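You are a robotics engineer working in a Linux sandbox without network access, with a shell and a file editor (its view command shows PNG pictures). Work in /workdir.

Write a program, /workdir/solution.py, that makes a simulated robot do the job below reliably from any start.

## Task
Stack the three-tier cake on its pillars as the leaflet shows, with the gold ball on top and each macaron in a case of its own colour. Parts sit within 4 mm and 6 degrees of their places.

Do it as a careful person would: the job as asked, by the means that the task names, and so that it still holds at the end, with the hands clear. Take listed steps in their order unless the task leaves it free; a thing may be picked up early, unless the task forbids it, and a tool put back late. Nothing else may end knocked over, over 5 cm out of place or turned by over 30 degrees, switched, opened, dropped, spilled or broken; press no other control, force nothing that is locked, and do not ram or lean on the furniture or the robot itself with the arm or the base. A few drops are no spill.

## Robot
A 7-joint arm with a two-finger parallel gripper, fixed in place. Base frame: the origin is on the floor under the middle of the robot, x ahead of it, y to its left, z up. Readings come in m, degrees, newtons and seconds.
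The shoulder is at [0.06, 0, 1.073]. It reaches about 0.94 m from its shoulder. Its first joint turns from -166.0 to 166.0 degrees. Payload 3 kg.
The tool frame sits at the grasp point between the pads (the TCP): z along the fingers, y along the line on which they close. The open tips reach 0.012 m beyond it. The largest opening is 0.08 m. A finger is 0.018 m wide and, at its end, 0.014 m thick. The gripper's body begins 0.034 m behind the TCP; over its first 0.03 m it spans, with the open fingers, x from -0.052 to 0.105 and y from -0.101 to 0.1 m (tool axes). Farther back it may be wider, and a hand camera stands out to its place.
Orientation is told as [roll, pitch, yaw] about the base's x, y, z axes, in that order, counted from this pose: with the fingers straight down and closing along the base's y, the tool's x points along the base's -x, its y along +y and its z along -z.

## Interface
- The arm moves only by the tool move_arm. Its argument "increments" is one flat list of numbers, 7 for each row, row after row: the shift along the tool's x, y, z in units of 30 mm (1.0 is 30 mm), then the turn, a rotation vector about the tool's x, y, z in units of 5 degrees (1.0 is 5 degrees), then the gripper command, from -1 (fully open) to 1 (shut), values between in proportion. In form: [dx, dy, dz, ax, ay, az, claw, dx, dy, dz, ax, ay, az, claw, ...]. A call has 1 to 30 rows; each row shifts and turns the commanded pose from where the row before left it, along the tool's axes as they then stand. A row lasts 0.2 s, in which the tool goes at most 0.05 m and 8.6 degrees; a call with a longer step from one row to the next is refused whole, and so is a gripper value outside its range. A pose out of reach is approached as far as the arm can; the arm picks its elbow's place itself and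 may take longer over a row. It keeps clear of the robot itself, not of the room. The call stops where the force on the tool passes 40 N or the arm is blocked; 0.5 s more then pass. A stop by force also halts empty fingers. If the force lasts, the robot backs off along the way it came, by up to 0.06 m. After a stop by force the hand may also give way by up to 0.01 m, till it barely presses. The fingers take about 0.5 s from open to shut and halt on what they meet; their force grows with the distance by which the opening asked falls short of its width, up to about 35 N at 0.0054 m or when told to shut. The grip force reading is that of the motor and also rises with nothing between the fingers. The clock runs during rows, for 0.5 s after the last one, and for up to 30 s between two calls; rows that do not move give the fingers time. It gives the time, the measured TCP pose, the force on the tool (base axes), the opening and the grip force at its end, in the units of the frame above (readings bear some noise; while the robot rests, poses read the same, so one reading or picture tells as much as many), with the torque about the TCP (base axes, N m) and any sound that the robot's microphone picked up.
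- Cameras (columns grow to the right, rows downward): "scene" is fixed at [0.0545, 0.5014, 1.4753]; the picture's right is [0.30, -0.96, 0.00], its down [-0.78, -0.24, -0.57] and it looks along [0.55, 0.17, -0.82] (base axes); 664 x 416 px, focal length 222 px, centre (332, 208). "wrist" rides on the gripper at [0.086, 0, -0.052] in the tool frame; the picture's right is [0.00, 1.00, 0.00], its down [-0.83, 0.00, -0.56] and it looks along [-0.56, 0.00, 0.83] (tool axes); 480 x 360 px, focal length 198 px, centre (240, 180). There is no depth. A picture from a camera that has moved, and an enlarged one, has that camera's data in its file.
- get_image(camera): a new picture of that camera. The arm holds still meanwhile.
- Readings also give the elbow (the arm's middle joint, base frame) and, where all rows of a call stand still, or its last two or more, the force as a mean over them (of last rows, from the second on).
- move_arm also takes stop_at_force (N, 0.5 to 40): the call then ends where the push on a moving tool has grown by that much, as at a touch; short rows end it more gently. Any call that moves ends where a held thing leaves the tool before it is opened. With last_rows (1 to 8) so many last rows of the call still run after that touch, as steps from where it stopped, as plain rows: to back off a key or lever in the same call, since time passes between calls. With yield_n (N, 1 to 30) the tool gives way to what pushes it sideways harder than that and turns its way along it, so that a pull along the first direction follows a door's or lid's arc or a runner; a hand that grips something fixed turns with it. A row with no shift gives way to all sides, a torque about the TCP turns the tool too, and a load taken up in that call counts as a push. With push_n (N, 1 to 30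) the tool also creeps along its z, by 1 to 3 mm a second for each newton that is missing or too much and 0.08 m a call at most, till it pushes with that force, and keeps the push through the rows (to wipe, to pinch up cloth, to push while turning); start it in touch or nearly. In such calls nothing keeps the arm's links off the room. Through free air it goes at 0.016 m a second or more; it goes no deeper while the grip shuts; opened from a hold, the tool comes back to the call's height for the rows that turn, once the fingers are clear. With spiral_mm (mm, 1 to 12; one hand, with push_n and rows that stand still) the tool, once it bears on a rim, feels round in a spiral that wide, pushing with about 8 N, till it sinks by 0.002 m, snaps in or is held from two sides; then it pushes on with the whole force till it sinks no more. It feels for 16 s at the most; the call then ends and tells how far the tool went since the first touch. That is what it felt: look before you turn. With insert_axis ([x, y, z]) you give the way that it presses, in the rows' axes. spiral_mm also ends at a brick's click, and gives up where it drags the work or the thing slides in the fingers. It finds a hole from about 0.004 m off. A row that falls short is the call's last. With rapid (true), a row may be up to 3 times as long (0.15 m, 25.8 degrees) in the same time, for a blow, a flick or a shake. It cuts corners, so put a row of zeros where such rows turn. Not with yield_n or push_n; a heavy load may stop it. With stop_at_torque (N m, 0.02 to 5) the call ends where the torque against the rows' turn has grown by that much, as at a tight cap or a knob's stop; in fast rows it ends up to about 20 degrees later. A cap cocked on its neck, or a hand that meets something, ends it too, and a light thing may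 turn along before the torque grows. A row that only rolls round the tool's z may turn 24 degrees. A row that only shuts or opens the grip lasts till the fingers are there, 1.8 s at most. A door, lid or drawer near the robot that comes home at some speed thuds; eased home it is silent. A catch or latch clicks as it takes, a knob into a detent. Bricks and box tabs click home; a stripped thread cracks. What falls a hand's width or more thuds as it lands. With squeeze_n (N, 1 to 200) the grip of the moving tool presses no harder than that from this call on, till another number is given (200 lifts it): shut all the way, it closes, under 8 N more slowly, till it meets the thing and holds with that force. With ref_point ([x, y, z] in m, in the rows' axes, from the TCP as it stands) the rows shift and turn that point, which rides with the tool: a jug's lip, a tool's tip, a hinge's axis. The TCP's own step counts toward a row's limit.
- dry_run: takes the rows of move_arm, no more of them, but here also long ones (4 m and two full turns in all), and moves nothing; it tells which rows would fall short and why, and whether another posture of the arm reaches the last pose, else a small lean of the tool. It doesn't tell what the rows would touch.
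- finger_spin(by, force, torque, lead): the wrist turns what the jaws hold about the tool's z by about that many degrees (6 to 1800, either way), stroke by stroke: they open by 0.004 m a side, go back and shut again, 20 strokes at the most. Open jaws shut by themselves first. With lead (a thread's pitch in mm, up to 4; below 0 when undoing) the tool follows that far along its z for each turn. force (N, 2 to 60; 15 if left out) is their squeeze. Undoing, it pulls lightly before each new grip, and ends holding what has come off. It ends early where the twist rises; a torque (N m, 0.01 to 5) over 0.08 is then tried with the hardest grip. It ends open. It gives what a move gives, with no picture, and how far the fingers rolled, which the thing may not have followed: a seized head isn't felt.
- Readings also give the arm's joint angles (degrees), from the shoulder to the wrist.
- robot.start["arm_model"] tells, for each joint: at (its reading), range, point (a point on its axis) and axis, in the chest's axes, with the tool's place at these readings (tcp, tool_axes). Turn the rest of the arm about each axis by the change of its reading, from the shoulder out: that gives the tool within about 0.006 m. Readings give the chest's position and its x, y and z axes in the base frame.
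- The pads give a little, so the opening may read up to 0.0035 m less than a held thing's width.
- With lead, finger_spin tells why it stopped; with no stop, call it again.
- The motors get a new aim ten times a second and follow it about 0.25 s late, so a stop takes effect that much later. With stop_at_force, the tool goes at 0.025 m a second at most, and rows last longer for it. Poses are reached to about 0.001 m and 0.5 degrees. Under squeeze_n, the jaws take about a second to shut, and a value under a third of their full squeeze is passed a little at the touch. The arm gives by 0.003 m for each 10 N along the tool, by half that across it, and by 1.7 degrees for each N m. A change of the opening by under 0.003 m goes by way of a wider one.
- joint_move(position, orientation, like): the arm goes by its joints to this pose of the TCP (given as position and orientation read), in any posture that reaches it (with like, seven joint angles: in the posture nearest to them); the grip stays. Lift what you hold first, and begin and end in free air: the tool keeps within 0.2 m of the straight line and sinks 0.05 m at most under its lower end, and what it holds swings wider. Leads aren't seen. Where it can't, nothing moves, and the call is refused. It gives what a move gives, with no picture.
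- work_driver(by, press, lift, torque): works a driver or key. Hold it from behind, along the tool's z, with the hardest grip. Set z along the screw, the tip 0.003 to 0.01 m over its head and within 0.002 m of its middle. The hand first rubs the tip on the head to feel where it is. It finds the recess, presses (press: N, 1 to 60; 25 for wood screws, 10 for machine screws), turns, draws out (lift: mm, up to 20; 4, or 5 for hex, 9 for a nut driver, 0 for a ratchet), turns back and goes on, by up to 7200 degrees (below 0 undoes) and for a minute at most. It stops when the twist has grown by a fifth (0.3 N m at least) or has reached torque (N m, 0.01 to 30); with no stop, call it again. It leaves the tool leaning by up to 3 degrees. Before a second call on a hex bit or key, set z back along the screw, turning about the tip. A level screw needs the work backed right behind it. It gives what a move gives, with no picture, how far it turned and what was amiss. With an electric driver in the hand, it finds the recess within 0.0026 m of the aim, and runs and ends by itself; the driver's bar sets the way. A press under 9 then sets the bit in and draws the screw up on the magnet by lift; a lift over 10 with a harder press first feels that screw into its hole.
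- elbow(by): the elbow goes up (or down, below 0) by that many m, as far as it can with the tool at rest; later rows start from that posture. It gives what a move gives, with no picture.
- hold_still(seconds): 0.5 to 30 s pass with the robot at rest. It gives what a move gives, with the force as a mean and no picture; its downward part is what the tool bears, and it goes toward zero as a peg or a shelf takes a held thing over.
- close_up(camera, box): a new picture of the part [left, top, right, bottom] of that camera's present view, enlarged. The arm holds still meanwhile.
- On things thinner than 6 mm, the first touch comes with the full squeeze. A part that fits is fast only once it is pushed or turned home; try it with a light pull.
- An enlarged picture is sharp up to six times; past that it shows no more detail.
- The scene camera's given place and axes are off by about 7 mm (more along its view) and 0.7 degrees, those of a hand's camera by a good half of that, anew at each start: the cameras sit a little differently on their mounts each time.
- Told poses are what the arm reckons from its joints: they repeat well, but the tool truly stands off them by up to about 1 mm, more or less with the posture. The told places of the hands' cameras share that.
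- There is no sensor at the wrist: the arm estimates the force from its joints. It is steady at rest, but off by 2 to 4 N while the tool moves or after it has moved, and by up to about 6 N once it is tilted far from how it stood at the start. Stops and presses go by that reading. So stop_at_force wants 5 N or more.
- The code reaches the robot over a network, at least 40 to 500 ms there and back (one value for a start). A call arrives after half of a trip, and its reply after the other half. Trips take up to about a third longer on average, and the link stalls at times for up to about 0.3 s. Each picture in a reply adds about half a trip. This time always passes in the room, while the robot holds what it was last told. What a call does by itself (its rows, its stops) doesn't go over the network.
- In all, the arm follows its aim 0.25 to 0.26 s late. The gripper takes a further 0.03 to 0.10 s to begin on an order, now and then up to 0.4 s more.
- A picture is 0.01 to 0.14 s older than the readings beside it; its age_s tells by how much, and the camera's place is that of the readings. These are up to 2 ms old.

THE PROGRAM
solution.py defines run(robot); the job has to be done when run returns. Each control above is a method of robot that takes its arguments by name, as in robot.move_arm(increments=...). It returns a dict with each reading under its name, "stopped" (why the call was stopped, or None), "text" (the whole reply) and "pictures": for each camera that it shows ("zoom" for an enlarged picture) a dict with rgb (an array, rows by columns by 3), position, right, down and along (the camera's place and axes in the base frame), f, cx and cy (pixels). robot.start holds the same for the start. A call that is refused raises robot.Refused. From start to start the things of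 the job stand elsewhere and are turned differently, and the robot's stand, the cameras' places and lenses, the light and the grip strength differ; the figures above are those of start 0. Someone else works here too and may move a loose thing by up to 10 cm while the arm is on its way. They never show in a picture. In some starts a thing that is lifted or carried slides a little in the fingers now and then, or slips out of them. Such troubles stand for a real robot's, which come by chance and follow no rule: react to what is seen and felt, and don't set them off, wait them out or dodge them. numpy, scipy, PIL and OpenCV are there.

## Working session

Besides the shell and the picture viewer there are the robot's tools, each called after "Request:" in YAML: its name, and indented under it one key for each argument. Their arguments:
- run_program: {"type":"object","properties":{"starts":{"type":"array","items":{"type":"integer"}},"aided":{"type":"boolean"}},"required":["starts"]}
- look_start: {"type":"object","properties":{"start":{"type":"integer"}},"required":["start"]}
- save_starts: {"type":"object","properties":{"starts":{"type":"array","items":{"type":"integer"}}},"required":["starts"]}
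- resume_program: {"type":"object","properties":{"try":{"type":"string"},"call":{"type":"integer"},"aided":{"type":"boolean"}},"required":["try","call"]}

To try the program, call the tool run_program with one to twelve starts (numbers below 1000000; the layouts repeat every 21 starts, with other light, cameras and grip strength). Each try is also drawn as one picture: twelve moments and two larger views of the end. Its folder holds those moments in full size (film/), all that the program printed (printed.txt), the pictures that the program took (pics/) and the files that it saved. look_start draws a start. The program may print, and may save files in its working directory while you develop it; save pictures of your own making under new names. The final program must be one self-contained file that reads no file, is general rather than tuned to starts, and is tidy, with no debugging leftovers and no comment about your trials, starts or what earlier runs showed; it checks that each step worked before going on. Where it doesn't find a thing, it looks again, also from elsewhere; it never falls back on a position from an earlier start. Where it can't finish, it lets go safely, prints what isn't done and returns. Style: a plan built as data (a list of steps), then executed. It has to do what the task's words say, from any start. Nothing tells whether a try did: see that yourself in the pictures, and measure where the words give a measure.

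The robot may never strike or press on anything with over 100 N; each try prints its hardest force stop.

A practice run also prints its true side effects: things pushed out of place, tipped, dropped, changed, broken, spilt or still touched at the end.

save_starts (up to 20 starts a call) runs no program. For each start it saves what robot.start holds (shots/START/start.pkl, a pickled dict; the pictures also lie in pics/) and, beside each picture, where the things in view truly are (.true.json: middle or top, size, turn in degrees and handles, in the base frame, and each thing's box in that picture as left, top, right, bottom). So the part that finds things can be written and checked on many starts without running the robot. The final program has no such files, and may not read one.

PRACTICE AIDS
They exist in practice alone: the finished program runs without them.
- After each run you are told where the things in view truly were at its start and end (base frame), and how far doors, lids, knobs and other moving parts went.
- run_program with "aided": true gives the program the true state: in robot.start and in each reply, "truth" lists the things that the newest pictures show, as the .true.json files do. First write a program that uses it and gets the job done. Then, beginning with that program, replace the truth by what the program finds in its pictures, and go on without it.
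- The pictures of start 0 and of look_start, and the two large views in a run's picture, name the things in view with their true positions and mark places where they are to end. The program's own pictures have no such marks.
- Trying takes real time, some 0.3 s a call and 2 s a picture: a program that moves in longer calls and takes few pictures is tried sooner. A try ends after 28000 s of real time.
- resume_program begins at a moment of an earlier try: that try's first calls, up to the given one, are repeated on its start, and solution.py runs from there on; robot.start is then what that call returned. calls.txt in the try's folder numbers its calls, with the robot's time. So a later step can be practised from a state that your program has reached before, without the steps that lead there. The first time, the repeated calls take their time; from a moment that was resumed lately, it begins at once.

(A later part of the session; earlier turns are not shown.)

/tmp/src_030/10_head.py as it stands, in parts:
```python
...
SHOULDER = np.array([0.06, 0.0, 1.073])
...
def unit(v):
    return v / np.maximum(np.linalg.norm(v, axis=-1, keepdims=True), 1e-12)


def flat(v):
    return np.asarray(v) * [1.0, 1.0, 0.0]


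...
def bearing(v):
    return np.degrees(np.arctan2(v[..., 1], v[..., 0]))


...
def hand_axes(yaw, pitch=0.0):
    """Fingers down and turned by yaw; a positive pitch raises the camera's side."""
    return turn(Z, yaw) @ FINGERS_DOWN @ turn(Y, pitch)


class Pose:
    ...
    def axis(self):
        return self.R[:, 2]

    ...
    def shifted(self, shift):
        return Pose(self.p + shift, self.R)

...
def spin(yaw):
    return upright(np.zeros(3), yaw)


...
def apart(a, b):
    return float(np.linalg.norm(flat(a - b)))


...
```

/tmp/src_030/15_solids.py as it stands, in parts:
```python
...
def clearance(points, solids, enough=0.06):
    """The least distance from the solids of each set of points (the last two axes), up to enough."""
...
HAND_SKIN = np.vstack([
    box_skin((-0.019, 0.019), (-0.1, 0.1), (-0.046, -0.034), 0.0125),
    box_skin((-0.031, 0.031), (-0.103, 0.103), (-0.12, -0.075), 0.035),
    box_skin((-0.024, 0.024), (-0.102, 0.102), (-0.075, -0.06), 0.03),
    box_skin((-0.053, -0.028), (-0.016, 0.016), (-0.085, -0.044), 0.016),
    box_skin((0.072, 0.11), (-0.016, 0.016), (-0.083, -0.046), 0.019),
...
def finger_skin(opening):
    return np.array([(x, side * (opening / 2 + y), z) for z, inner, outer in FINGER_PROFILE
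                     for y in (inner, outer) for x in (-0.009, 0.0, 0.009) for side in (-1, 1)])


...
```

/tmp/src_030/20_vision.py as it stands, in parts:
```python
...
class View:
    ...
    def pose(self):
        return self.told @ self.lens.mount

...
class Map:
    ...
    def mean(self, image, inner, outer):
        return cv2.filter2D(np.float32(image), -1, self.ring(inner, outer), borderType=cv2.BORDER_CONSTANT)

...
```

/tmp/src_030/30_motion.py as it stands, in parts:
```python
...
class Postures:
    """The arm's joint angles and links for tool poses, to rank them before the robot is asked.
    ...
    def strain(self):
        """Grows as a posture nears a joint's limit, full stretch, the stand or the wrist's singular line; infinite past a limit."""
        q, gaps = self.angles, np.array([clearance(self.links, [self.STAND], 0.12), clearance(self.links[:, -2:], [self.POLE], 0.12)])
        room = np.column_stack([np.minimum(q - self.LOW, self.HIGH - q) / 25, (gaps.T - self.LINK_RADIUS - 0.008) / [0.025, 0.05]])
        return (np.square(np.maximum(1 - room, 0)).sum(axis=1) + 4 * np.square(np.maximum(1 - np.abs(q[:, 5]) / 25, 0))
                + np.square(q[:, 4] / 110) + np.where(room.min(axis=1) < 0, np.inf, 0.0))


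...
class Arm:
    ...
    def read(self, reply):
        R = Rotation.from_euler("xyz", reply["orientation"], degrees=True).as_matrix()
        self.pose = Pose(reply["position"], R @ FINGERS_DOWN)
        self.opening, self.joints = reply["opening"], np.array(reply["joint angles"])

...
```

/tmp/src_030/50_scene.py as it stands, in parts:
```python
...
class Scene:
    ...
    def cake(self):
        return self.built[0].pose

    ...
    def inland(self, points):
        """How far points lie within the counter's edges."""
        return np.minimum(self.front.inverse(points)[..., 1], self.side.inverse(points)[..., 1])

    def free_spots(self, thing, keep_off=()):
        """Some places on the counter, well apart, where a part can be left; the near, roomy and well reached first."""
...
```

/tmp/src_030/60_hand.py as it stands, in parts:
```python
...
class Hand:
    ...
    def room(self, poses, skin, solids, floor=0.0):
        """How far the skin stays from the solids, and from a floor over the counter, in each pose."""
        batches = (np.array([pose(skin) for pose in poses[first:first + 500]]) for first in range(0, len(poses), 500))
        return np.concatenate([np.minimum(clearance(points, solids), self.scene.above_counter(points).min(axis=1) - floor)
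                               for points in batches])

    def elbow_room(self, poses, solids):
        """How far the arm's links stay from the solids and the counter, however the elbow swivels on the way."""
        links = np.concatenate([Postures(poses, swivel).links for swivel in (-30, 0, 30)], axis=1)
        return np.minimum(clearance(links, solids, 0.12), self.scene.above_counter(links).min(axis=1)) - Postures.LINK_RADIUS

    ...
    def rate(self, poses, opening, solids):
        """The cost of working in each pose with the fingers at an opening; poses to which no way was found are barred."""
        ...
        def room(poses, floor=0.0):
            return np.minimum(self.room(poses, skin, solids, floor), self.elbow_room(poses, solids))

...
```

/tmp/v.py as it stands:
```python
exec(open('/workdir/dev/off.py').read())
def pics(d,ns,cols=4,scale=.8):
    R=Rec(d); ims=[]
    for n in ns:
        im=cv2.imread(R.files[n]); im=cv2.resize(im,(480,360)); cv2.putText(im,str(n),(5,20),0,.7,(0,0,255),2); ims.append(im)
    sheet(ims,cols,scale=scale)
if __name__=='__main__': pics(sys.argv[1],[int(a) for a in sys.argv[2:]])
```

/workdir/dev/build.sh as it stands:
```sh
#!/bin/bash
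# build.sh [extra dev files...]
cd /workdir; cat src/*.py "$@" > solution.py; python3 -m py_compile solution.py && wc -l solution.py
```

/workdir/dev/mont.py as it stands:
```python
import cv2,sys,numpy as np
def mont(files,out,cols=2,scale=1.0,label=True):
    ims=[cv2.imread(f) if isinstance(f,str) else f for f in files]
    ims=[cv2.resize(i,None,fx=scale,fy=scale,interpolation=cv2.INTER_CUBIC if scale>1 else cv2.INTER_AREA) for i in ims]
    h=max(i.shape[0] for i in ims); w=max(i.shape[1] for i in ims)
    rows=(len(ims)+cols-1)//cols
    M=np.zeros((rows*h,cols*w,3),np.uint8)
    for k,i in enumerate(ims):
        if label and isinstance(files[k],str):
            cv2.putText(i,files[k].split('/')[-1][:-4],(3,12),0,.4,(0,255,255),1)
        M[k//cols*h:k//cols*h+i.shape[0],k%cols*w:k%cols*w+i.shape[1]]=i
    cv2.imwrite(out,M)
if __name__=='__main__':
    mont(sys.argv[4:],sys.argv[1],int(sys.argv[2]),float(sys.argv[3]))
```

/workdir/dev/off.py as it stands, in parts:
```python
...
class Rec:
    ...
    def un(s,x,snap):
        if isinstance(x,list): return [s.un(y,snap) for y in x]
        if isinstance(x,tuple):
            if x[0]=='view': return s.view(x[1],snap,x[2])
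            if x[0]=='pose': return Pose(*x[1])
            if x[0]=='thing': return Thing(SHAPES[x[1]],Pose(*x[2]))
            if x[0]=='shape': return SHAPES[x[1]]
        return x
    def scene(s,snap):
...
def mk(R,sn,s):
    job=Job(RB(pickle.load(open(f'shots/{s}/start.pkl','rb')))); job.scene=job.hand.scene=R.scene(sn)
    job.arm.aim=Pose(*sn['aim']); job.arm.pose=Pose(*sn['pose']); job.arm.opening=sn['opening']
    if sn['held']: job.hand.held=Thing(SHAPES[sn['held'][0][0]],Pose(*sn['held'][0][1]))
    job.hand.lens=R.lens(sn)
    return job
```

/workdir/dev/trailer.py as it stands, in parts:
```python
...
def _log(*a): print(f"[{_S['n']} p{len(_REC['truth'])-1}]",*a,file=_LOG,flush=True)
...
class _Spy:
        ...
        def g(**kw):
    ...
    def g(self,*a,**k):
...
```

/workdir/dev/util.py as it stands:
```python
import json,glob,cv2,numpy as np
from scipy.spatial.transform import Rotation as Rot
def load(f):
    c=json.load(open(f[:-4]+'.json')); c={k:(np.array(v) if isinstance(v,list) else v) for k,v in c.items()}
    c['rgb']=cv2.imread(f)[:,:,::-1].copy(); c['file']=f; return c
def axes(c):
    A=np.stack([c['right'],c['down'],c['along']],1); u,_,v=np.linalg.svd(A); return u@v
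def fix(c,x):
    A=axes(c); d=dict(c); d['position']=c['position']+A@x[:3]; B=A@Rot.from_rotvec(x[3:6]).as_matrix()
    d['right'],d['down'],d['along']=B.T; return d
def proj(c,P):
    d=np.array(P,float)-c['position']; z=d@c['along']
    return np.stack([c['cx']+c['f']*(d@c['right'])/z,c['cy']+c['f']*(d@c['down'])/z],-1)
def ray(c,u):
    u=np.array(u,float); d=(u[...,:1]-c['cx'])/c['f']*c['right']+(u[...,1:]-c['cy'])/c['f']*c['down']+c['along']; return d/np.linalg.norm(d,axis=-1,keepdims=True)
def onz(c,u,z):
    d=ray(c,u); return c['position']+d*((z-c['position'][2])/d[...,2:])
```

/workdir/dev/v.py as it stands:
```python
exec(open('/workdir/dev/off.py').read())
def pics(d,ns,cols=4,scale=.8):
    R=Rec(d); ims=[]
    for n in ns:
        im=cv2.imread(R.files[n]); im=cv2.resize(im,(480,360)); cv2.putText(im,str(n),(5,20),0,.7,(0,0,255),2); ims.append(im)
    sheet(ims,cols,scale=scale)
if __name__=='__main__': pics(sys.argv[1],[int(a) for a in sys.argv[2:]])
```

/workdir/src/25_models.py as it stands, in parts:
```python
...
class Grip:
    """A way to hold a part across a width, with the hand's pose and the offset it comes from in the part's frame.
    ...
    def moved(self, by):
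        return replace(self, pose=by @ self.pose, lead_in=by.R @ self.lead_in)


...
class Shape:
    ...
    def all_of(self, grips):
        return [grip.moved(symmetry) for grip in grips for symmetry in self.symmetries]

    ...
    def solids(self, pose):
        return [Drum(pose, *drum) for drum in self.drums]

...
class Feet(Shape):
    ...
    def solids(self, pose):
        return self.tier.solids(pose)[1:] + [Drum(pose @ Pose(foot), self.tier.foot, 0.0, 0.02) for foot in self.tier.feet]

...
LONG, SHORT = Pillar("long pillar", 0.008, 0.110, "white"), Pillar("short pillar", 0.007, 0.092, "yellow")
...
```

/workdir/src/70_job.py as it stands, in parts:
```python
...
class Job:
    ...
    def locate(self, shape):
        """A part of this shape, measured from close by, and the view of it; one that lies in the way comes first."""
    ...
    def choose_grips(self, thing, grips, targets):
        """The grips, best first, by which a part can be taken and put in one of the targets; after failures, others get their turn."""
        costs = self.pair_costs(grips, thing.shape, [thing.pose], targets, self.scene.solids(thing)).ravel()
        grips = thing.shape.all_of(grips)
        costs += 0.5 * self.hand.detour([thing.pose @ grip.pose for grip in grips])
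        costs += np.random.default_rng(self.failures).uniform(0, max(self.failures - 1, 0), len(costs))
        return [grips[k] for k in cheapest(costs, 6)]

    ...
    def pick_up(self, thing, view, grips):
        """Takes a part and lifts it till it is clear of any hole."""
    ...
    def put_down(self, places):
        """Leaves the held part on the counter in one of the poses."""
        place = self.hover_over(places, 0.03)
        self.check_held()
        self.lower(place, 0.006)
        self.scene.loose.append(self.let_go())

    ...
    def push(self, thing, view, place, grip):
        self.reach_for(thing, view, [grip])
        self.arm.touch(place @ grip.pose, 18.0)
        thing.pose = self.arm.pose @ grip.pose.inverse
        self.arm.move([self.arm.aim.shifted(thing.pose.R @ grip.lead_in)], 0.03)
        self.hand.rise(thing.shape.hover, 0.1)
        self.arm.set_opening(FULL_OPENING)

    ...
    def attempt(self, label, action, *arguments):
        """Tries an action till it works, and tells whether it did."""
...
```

View /workdir/runs/031_start84/film.png

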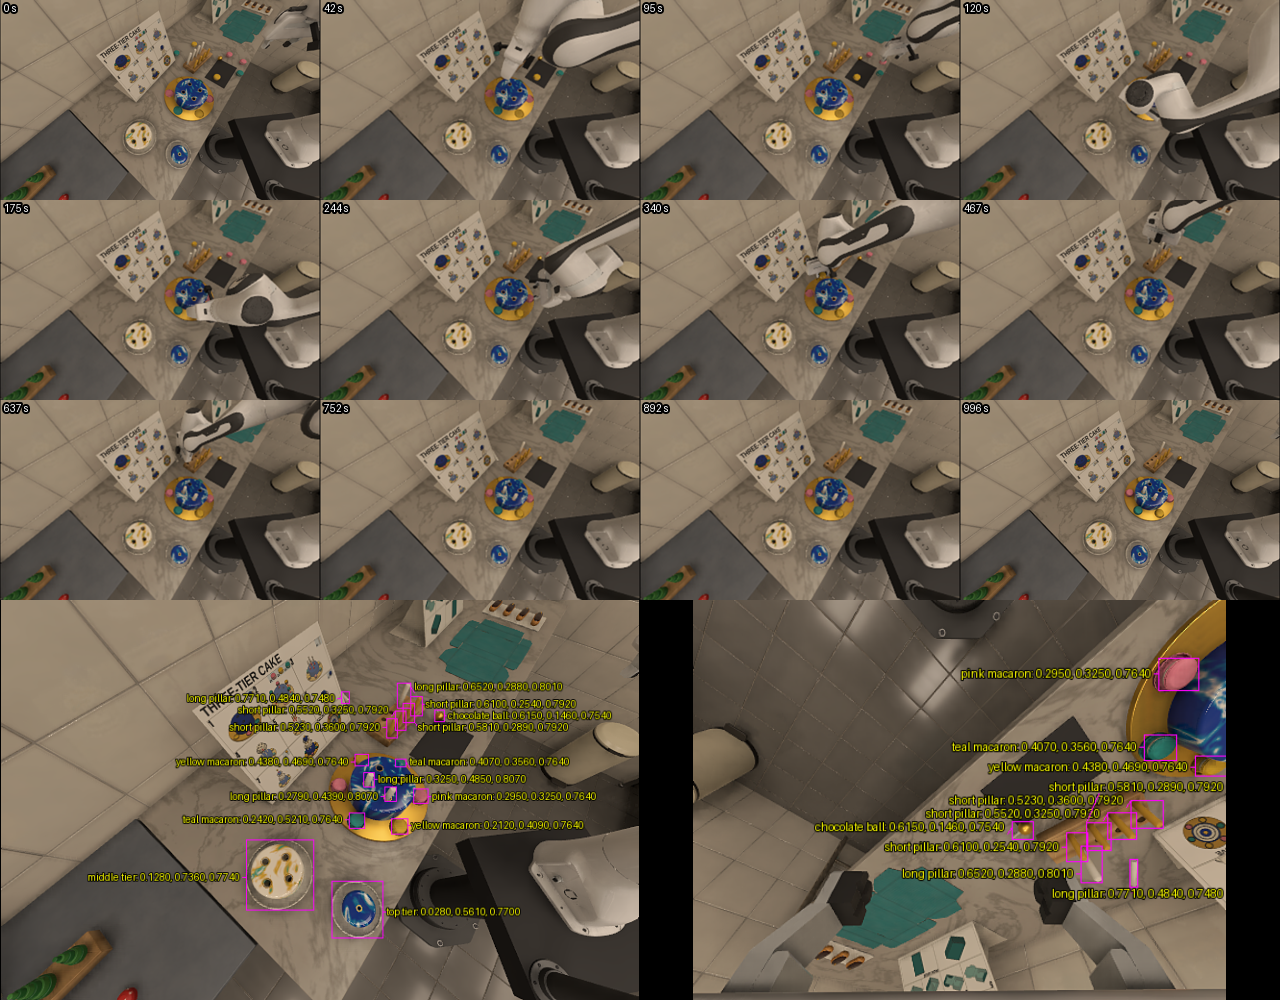

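```bash
cd /workdir; python3 dev/v.py runs/031_start84 2 4 12 13 21 22 30 31 39 40 47 48; python3 - <<'E'
exec(open('/workdir/dev/off.py').read())
np.set_printoptions(precision=1,suppress=True)
R=Rec('runs/031_start84')
for it in R.items:
    if it['name']=='push':
        sn=it['before']; sc=R.scene(sn); F=sc.front.inverse
        th=R.un(it['args'][0],sn); pl=R.un(it['args'][2],sn); g=Pose(*it['args'][3][1])
        hand=th.pose@g
        print('pillar ends',F(th.pose.p)*1e3,F(th.pose(.11*Z))*1e3,'shift',F.R@(pl.p-th.pose.p)*1e3,'tcp',F(hand.p)*1e3,'x',F.R@hand.R[:,0],'z',F.R@hand.axis,'local',g.p*1e3)
print([F(c)*1e3 for c in sc.fixtures[0].corners]); print('shoulder',F(SHOULDER)*1e3,'rack',F(sc.racked[0].solids[0].corners[::2])*1e3)
E
```

```text
pillar ends [245.  482.1   9.8] [178.  394.8   7.4] shift [63.4 29.7  0. ] tcp [176.6 378.2  14.4] x [ 0.8 -0.6  0. ] z [ 0.  0. -1.] local [ -7.3   9.  123.8]
pillar ends [184.9 401.3   9.5] [249.6 490.2   7.3] shift [63.4 29.7  0. ] tcp [183.9 384.6  16.5] x [ 0.8 -0.6 -0. ] z [ 0.  0. -1.] local [ -6.5  -9.2 -14.1]
pillar ends [190.3 406.9   8.9] [253.1 497.2   7.2] shift [63.4 29.7  0. ] tcp [189.7 390.3  15.9] x [ 0.8 -0.6  0. ] z [ 0. -0. -1.] local [ -6.5  -9.2 -14.1]
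pillar ends [198.2 412.3   9.2] [256.9 505.3   7.6] shift [57.3 40.2  0. ] tcp [192.  399.7  17.8] x [ 0.8 -0.5 -0.2] z [-0.2  0.1 -1. ] local [ -8.4  -1.5 -14.1]
pillar ends [231.6 452.1   8.2] [282.  549.8   7.8] shift [57.3 40.2  0. ] tcp [223.9 440.3  17.9] x [ 0.8 -0.4 -0.4] z [-0.4  0.2 -0.9] local [ -9.6   1.4 -14. ]
[array([-224.7,  522.3,  -60.2]), array([-221.7,  418.6,    0. ]), array([-229.5,  687.7,  225.4]), array([-226.5,  583.9,  285.5]), array([195.2, 534.5, -60.2]), array([198.2, 430.7,   0. ]), array([190.4, 699.9, 225.4]), array([193.4, 596.1, 285.5])]
shoulder [ 127.1 -297.3  332.7] rack [[408.5 335.6  -0. ]
 [399.6 244.   -0. ]
 [185.5 357.1  -0. ]
 [176.7 265.5  -0. ]]
```

View /tmp/m.png

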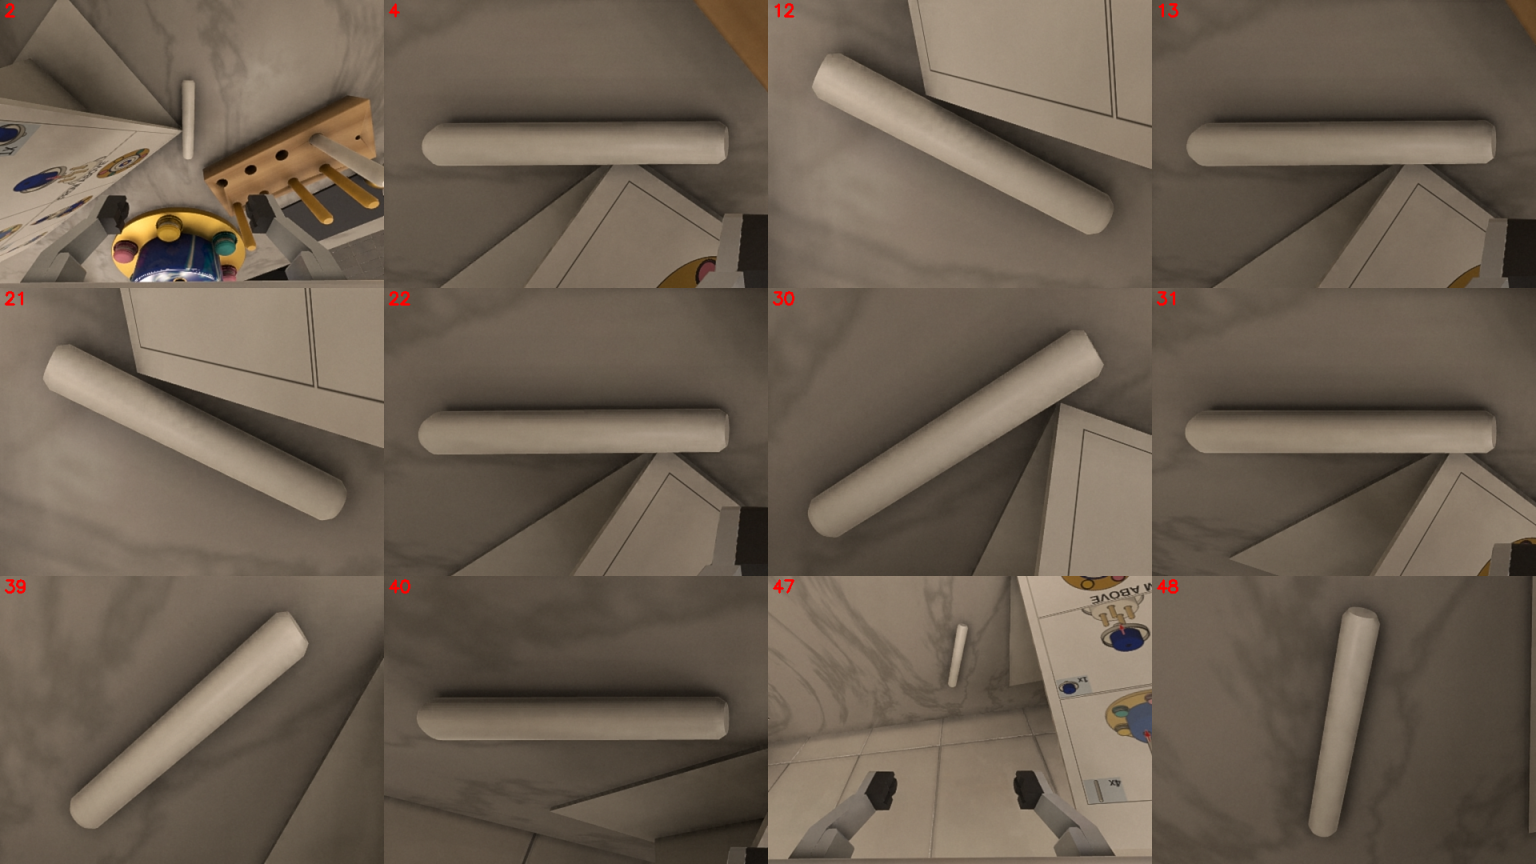

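```bash
cd /workdir; cat > /tmp/t.py <<'E'
exec(open('/workdir/dev/off.py').read())
np.set_printoptions(precision=1,suppress=True)
R=Rec('runs/031_start84')
its=[i for i in R.items if i['name']=='choose_grips'][1:12:2]
for it in its:
    sn=it['before']; job=mk(R,sn,0); sc=job.scene; F=sc.front.inverse
    th=[t for t in sc.loose if t.shape is LONG][0]; solids=sc.solids(th); h=job.hand
    G=LONG.all_of(LONG.spare_grips); P=[th.pose@g.pose for g in G]; op=G[0].opening
    fr=h.room(P,finger_skin(op),solids,-.001); hr=h.room(P,HAND_SKIN,solids); er=h.elbow_room(P,solids); st=h.strain(P); q=Postures(P).angles
    print('at',F(th.middle)*1e3,'r',round(apart(th.middle,SHOULDER),2),'lean',th.pose.lean,'fingers ok',(fr>.001).sum(),'+hand',((fr>.001)&(hr>.003)).sum(),'+elbow',((fr>.001)&(hr>.003)&(er>.005)).sum(),'+strain',((fr>.001)&(hr>.003)&(er>.005)&np.isfinite(st)).sum())
    for k in np.flatnonzero((fr>.001))[np.argsort(-hr[fr>.001])][:6]:
        print('    tcp',F(P[k].p)*1e3,'z',F.R@P[k].axis,'fr',round(fr[k]*1e3,1),'hr',round(hr[k]*1e3,1),'er',round(er[k]*1e3),'st',round(st[k],1),q[k].round())
E
OMP_NUM_THREADS=1 python3 /tmp/t.py
```

```text
at [211.5 438.4   8.6] r 0.74 lean 91.24783123248645 fingers ok 22 +hand 0 +elbow 0 +strain 0
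    tcp [181.7 399.6  15.7] z [ 0.3  0.4 -0.9] fr 1.7 hr 0.3 er 20 st 1.0 [ 39.  48.   0. 100. -75.  16. -78.]
    tcp [182.3 400.4  15.5] z [ 0.3  0.4 -0.9] fr 1.7 hr -2.8 er 23 st 0.8 [ 39.  48.   0. 100. -58.  16.  86.]
    tcp [183.4 401.9  14.8] z [ 0.2  0.2 -1. ] fr 1.7 hr -9.3 er 46 st 0.1 [ 40.  49.   0.  98. -25.  21.  55.]
    tcp [183.4 401.9  14.8] z [ 0.2  0.2 -1. ] fr 1.7 hr -9.3 er 46 st 0.1 [  40.   49.    0.   98.  -25.   21. -125.]
    tcp [184.6 403.5  12.9] z [ 0.  0. -1.] fr 1.6 hr -19.8 er 60 st 0.0 [40. 52.  0. 88. -1. 39. 34.]
    tcp [184.6 403.5  12.9] z [ 0.  0. -1.] fr 1.6 hr -19.8 er 60 st 0.0 [  40.   52.    0.   88.   -1.   39. -146.]
at [217.2 445.7   8.4] r 0.75 lean 91.14641725549372 fingers ok 13 +hand 0 +elbow 0 +strain 0
    tcp [186.5 403.8  17.6] z [ 0.4  0.6 -0.7] fr 3.0 hr -1.2 er 32 st 0.9 [  40.   49.    0.   97. -102.   22.  -54.]
    tcp [188.5 406.6  17.5] z [ 0.3  0.4 -0.9] fr 1.7 hr -5.7 er 20 st 0.8 [ 39.  49.   0.  99. -65.  17. -90.]
    tcp [187.8 405.7  17.7] z [ 0.3  0.4 -0.8] fr 2.7 hr -5.8 er 19 st 1.3 [ 38.  49.   0.  98. -80.  17. 104.]
    tcp [247.8 488.1  15.5] z [-0.4 -0.6 -0.7] fr 1.0 hr -21.6 er -1 st inf [ 32.  81.   0.  31.  16. 112.  23.]
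    tcp [246.4 486.2  15.7] z [-0.3 -0.5 -0.8] fr 1.0 hr -27.1 er -19 st inf [  33.   80.    0.   31.   13.  103. -157.]
    tcp [238.1 474.8  15.8] z [-0.4 -0.6 -0.7] fr 1.3 hr -31.7 er -11 st inf [ 32.  81.   0.  31.  17. 112.  24.]
at [221.7 452.    8. ] r 0.76 lean 90.8710978134834 fingers ok 11 +hand 0 +elbow 0 +strain 0
    tcp [242.  481.5  15.6] z [-0.4 -0.6 -0.7] fr 1.1 hr -29.3 er -11 st inf [ 32.  81.   0.  31.  16. 112.  23.]
    tcp [240.6 479.6  15.8] z [-0.3 -0.5 -0.8] fr 1.1 hr -34.7 er -22 st inf [  33.   80.    0.   31.   12.  103. -157.]
    tcp [240.  478.7  15.7] z [-0.3 -0.4 -0.9] fr 1.1 hr -37.3 er -13 st inf [34. 80.  0. 31. 11. 99. 23.]
    tcp [239.4 477.9  15.5] z [-0.2 -0.4 -0.9] fr 1.1 hr -40.0 er 1 st inf [  34.   80.    0.   31.    9.   94. -157.]
    tcp [238.4 476.4  14.8] z [-0.1 -0.2 -1. ] fr 1.0 hr -45.8 er 16 st inf [35. 80.  0. 31.  5. 84. 24.]
    tcp [238.4 476.4  14.8] z [-0.1 -0.2 -1. ] fr 1.0 hr -45.8 er 16 st inf [  35.   80.    0.   31.    5.   84. -156.]
at [227.5 458.8   8.4] r 0.76 lean 90.8546913104917 fingers ok 26 +hand 0 +elbow 0 +strain 0
    tcp [255.5 503.   15.7] z [-0.4 -0.6 -0.7] fr 1.7 hr -17.0 er 1 st inf [ 32.  80.   0.  31.  15. 112.  19.]
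    tcp [254.3 501.   15.9] z [-0.3 -0.5 -0.8] fr 1.7 hr -22.0 er -21 st inf [  33.   80.    0.   31.   12.  103. -161.]
    tcp [253.7 500.1  15.8] z [-0.3 -0.4 -0.9] fr 1.7 hr -24.5 er -22 st inf [33. 80.  0. 31. 11. 99. 19.]
    tcp [246.7 489.   16. ] z [-0.4 -0.6 -0.7] fr 1.9 hr -26.2 er -8 st inf [ 32.  81.   0.  31.  15. 112.  19.]
    tcp [253.1 499.2  15.6] z [-0.2 -0.4 -0.9] fr 1.7 hr -27.0 er -14 st inf [  33.   80.    0.   31.    9.   94. -161.]
    tcp [245.5 487.   16.2] z [-0.3 -0.5 -0.8] fr 1.9 hr -31.2 er -23 st inf [  33.   80.    0.   31.   12.  103. -161.]
at [256.8 500.9   8. ] r 0.81 lean 90.24343180568134 fingers ok 58 +hand 1 +elbow 0 +strain 0
    tcp [280.7 547.3  15.9] z [-0.3 -0.6 -0.7] fr 2.0 hr 4.2 er -2 st inf [ 32.  80.   0.  31.  11. 114.  15.]
    tcp [279.2 544.3  16. ] z [-0.2 -0.4 -0.9] fr 2.0 hr -3.1 er -20 st inf [ 33.  79.   0.  31.   7. 100.  14.]
    tcp [273.2 532.7  16. ] z [-0.3 -0.6 -0.7] fr 2.1 hr -4.5 er -7 st inf [ 32.  80.   0.  31.  11. 113.  15.]
    tcp [278.7 543.4  15.8] z [-0.2 -0.4 -0.9] fr 2.0 hr -5.2 er -30 st inf [  33.   79.    0.   31.    6.   95. -165.]
    tcp [272.1 530.6  16.2] z [-0.3 -0.5 -0.8] fr 2.0 hr -9.8 er -18 st inf [  33.   79.    0.   31.    9.  104. -165.]
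    tcp [279.6 545.3  16.1] z [-0.3 -0.5 -0.8] fr 2.0 hr -9.9 er -10 st inf [  32.   79.    0.   31.    9.  104. -166.]
at [286.  547.1   8.3] r 0.86 lean 89.57798478067852 fingers ok 70 +hand 11 +elbow 0 +strain 0
    tcp [303.8 592.5  16.2] z [-0.2 -0.5 -0.9] fr 2.1 hr 23.7 er -15 st inf [ 33.  79.   0.  31.   4. 101.   9.]
    tcp [297.8 577.1  16.3] z [-0.2 -0.5 -0.9] fr 2.2 hr 13.1 er -15 st inf [ 33.  79.   0.  31.   5. 101.   9.]
    tcp [302.8 589.9  15.2] z [-0.1 -0.2 -1. ] fr 2.1 hr 10.2 er -29 st inf [33. 79.  0. 31.  2. 85.  9.]
    tcp [302.8 589.9  15.2] z [-0.1 -0.2 -1. ] fr 2.1 hr 10.2 er -29 st inf [  33.   79.    0.   31.    2.   85. -171.]
    tcp [303.5 591.5  15.9] z [-0.2 -0.4 -0.9] fr 2.1 hr 10.2 er -14 st inf [  33.   79.    0.   31.    4.   96. -171.]
    tcp [297.4 576.2  16.1] z [-0.2 -0.4 -0.9] fr 2.2 hr 10.0 er -20 st inf [  33.   79.    0.   31.    4.   96. -171.]
```

```bash
cd /workdir; cat > dev/x_push.py <<'E'

def _stance(pose,point,facing,side,pitch,low):
    axes=hand_axes(bearing(facing)+side,pitch); tips=finger_skin(0.0)[:24]@axes.T; centre=flat(tips.mean(axis=0))
    front=centre+((tips-centre)@facing).max()*facing+(tips[:,2].min()+low)*Z
    return Pose(point-front,axes)
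def _run(robot):
    job=Job(robot); job.attempt('survey',job.survey); sc=job.scene; arm=job.arm
    rng=np.random.default_rng(int(abs(sc.cake.p[0])*1e5)); shape=[LONG,SHORT][rng.integers(2)]
    def lay():
        if not job.hand.held:
            thing,view=job.locate(shape)
            places=[Pose(spot)@spin(yaw)@shape.resting for spot in sc.free_spots(thing)[:2] for yaw in range(0,360,45)]
            job.pick_up(thing,view,job.choose_grips(thing,shape.grips,places))
        job.put_down([Pose(spot)@spin(yaw)@shape.resting for spot in sc.free_spots(job.hand.load)[:2] for yaw in range(0,360,45)])
    job.attempt('lay',lay); job.ATTEMPTS=1
    last={}
    def act(kind):
        thing,view=job.locate(shape); P=thing.pose; r=shape.radius; solids=sc.solids(thing)
        if last:
            a=unit(flat(P.axis))*np.sign(P.axis@last['along']); d=thing.middle-last['m']
            _log('RESULT',last['kind'],f"axial {d@last['along']*1e3:.0f} lateral {d@last['across']*1e3:.0f} turn {np.degrees(np.arcsin(a@last['across'])):.0f}"); last.clear()
        if kind=='stop': return
        opts=[]
        for sa,sx in itertools.product((1,-1),(1,-1)):
            along=sa*unit(flat(P.axis)); across=sx*np.cross(Z,along); m=thing.middle
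            for side in (0,180):
                if kind=='mid': h=_stance(P,m-r*across,across,side,0,.005); sh=.04*across; li=-.004*across
                if kind=='off': h=_stance(P,m-r*across-.35*shape.length*along,across,side,0,.005); sh=.04*across; li=-.004*across
                if kind=='midlean': h=_stance(P,m-r*across,across,side,25*(1 if side else -1),.005); sh=.04*across; li=-.004*across
                if kind=='roll': h=_stance(P,m+.003*across+(r-.002)*Z,across,side,0,0); sh=.022*across; li=0*X
                if kind=='drag': h=_stance(P,m+.009*across+(r-.002)*Z,across,side,0,0); sh=.04*along; li=0*X
                if kind=='dragveer': h=_stance(P,m+.005*across-.35*shape.length*along+(r-.002)*Z,across,side,0,0); sh=-.03*along+.02*across; li=0*X
                if kind=='rake': h=_stance(P,m-.003*across+(r-.003)*Z,across,side,35*(1 if side else -1),0); 
                if kind=='rake':
                    h=Pose(h.p,h.R); tips=h(finger_skin(0.0)[:24]); lowest=tips[tips[:,2]<tips[:,2].min()+1e-4].mean(axis=0)
                    h=h.shifted(m-.006*across+(r-.004)*Z-lowest); sh=.03*across; li=0*X
                if kind=='veer': w=unit(along+.5*across); h=_stance(P,m-shape.length/2*along-.004*across,along,side,0,.005); sh=.05*w; li=-.004*along
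                if kind=='edge': w=unit(along+.6*across); h=_stance(P,m-shape.length/2*along,along,side+45,0,.005); tips=h(finger_skin(0.0)[:12]); h=h.shifted(-((tips[np.argmax(tips@along)]-m)@across)*across); sh=.04*w; li=-.004*along
                c=job.hand.rate([h,h.shifted(sh)],0.0,solids).max()-30*clearance(P.shifted(sh)(shape.skin),solids,.08)-20*min(sc.inland(m+sh),.2)+5*apart(m+sh,SHOULDER)
                opts.append((c,h,sh,li,along,across))
        c,h,sh,li,along,across=min(opts,key=lambda o:o[0])
        if not np.isfinite(c): _log('no stance',kind); return
        last.update(kind=f'{kind} (finger axial {sh@along*1e3:.0f} lateral {sh@across*1e3:.0f})',m=thing.middle,along=along,across=across)
        job.push(thing,view,P.shifted(sh),Grip(h,0.,0.,0.,0,li).moved(P.inverse))
        if kind in('roll',): thing.pose=P.shifted(sh/2)
        if kind in('veer','edge'): thing.pose=P.shifted((sh@along)*along)
    for kind in list(rng.permutation(['mid','off','midlean','roll','drag','dragveer','rake','veer','edge'])[:5])+['stop']:
        job.attempt(kind,act,kind)
E
dev/build.sh dev/trailer.py dev/x_push.py
```

```text
2502 solution.py
```

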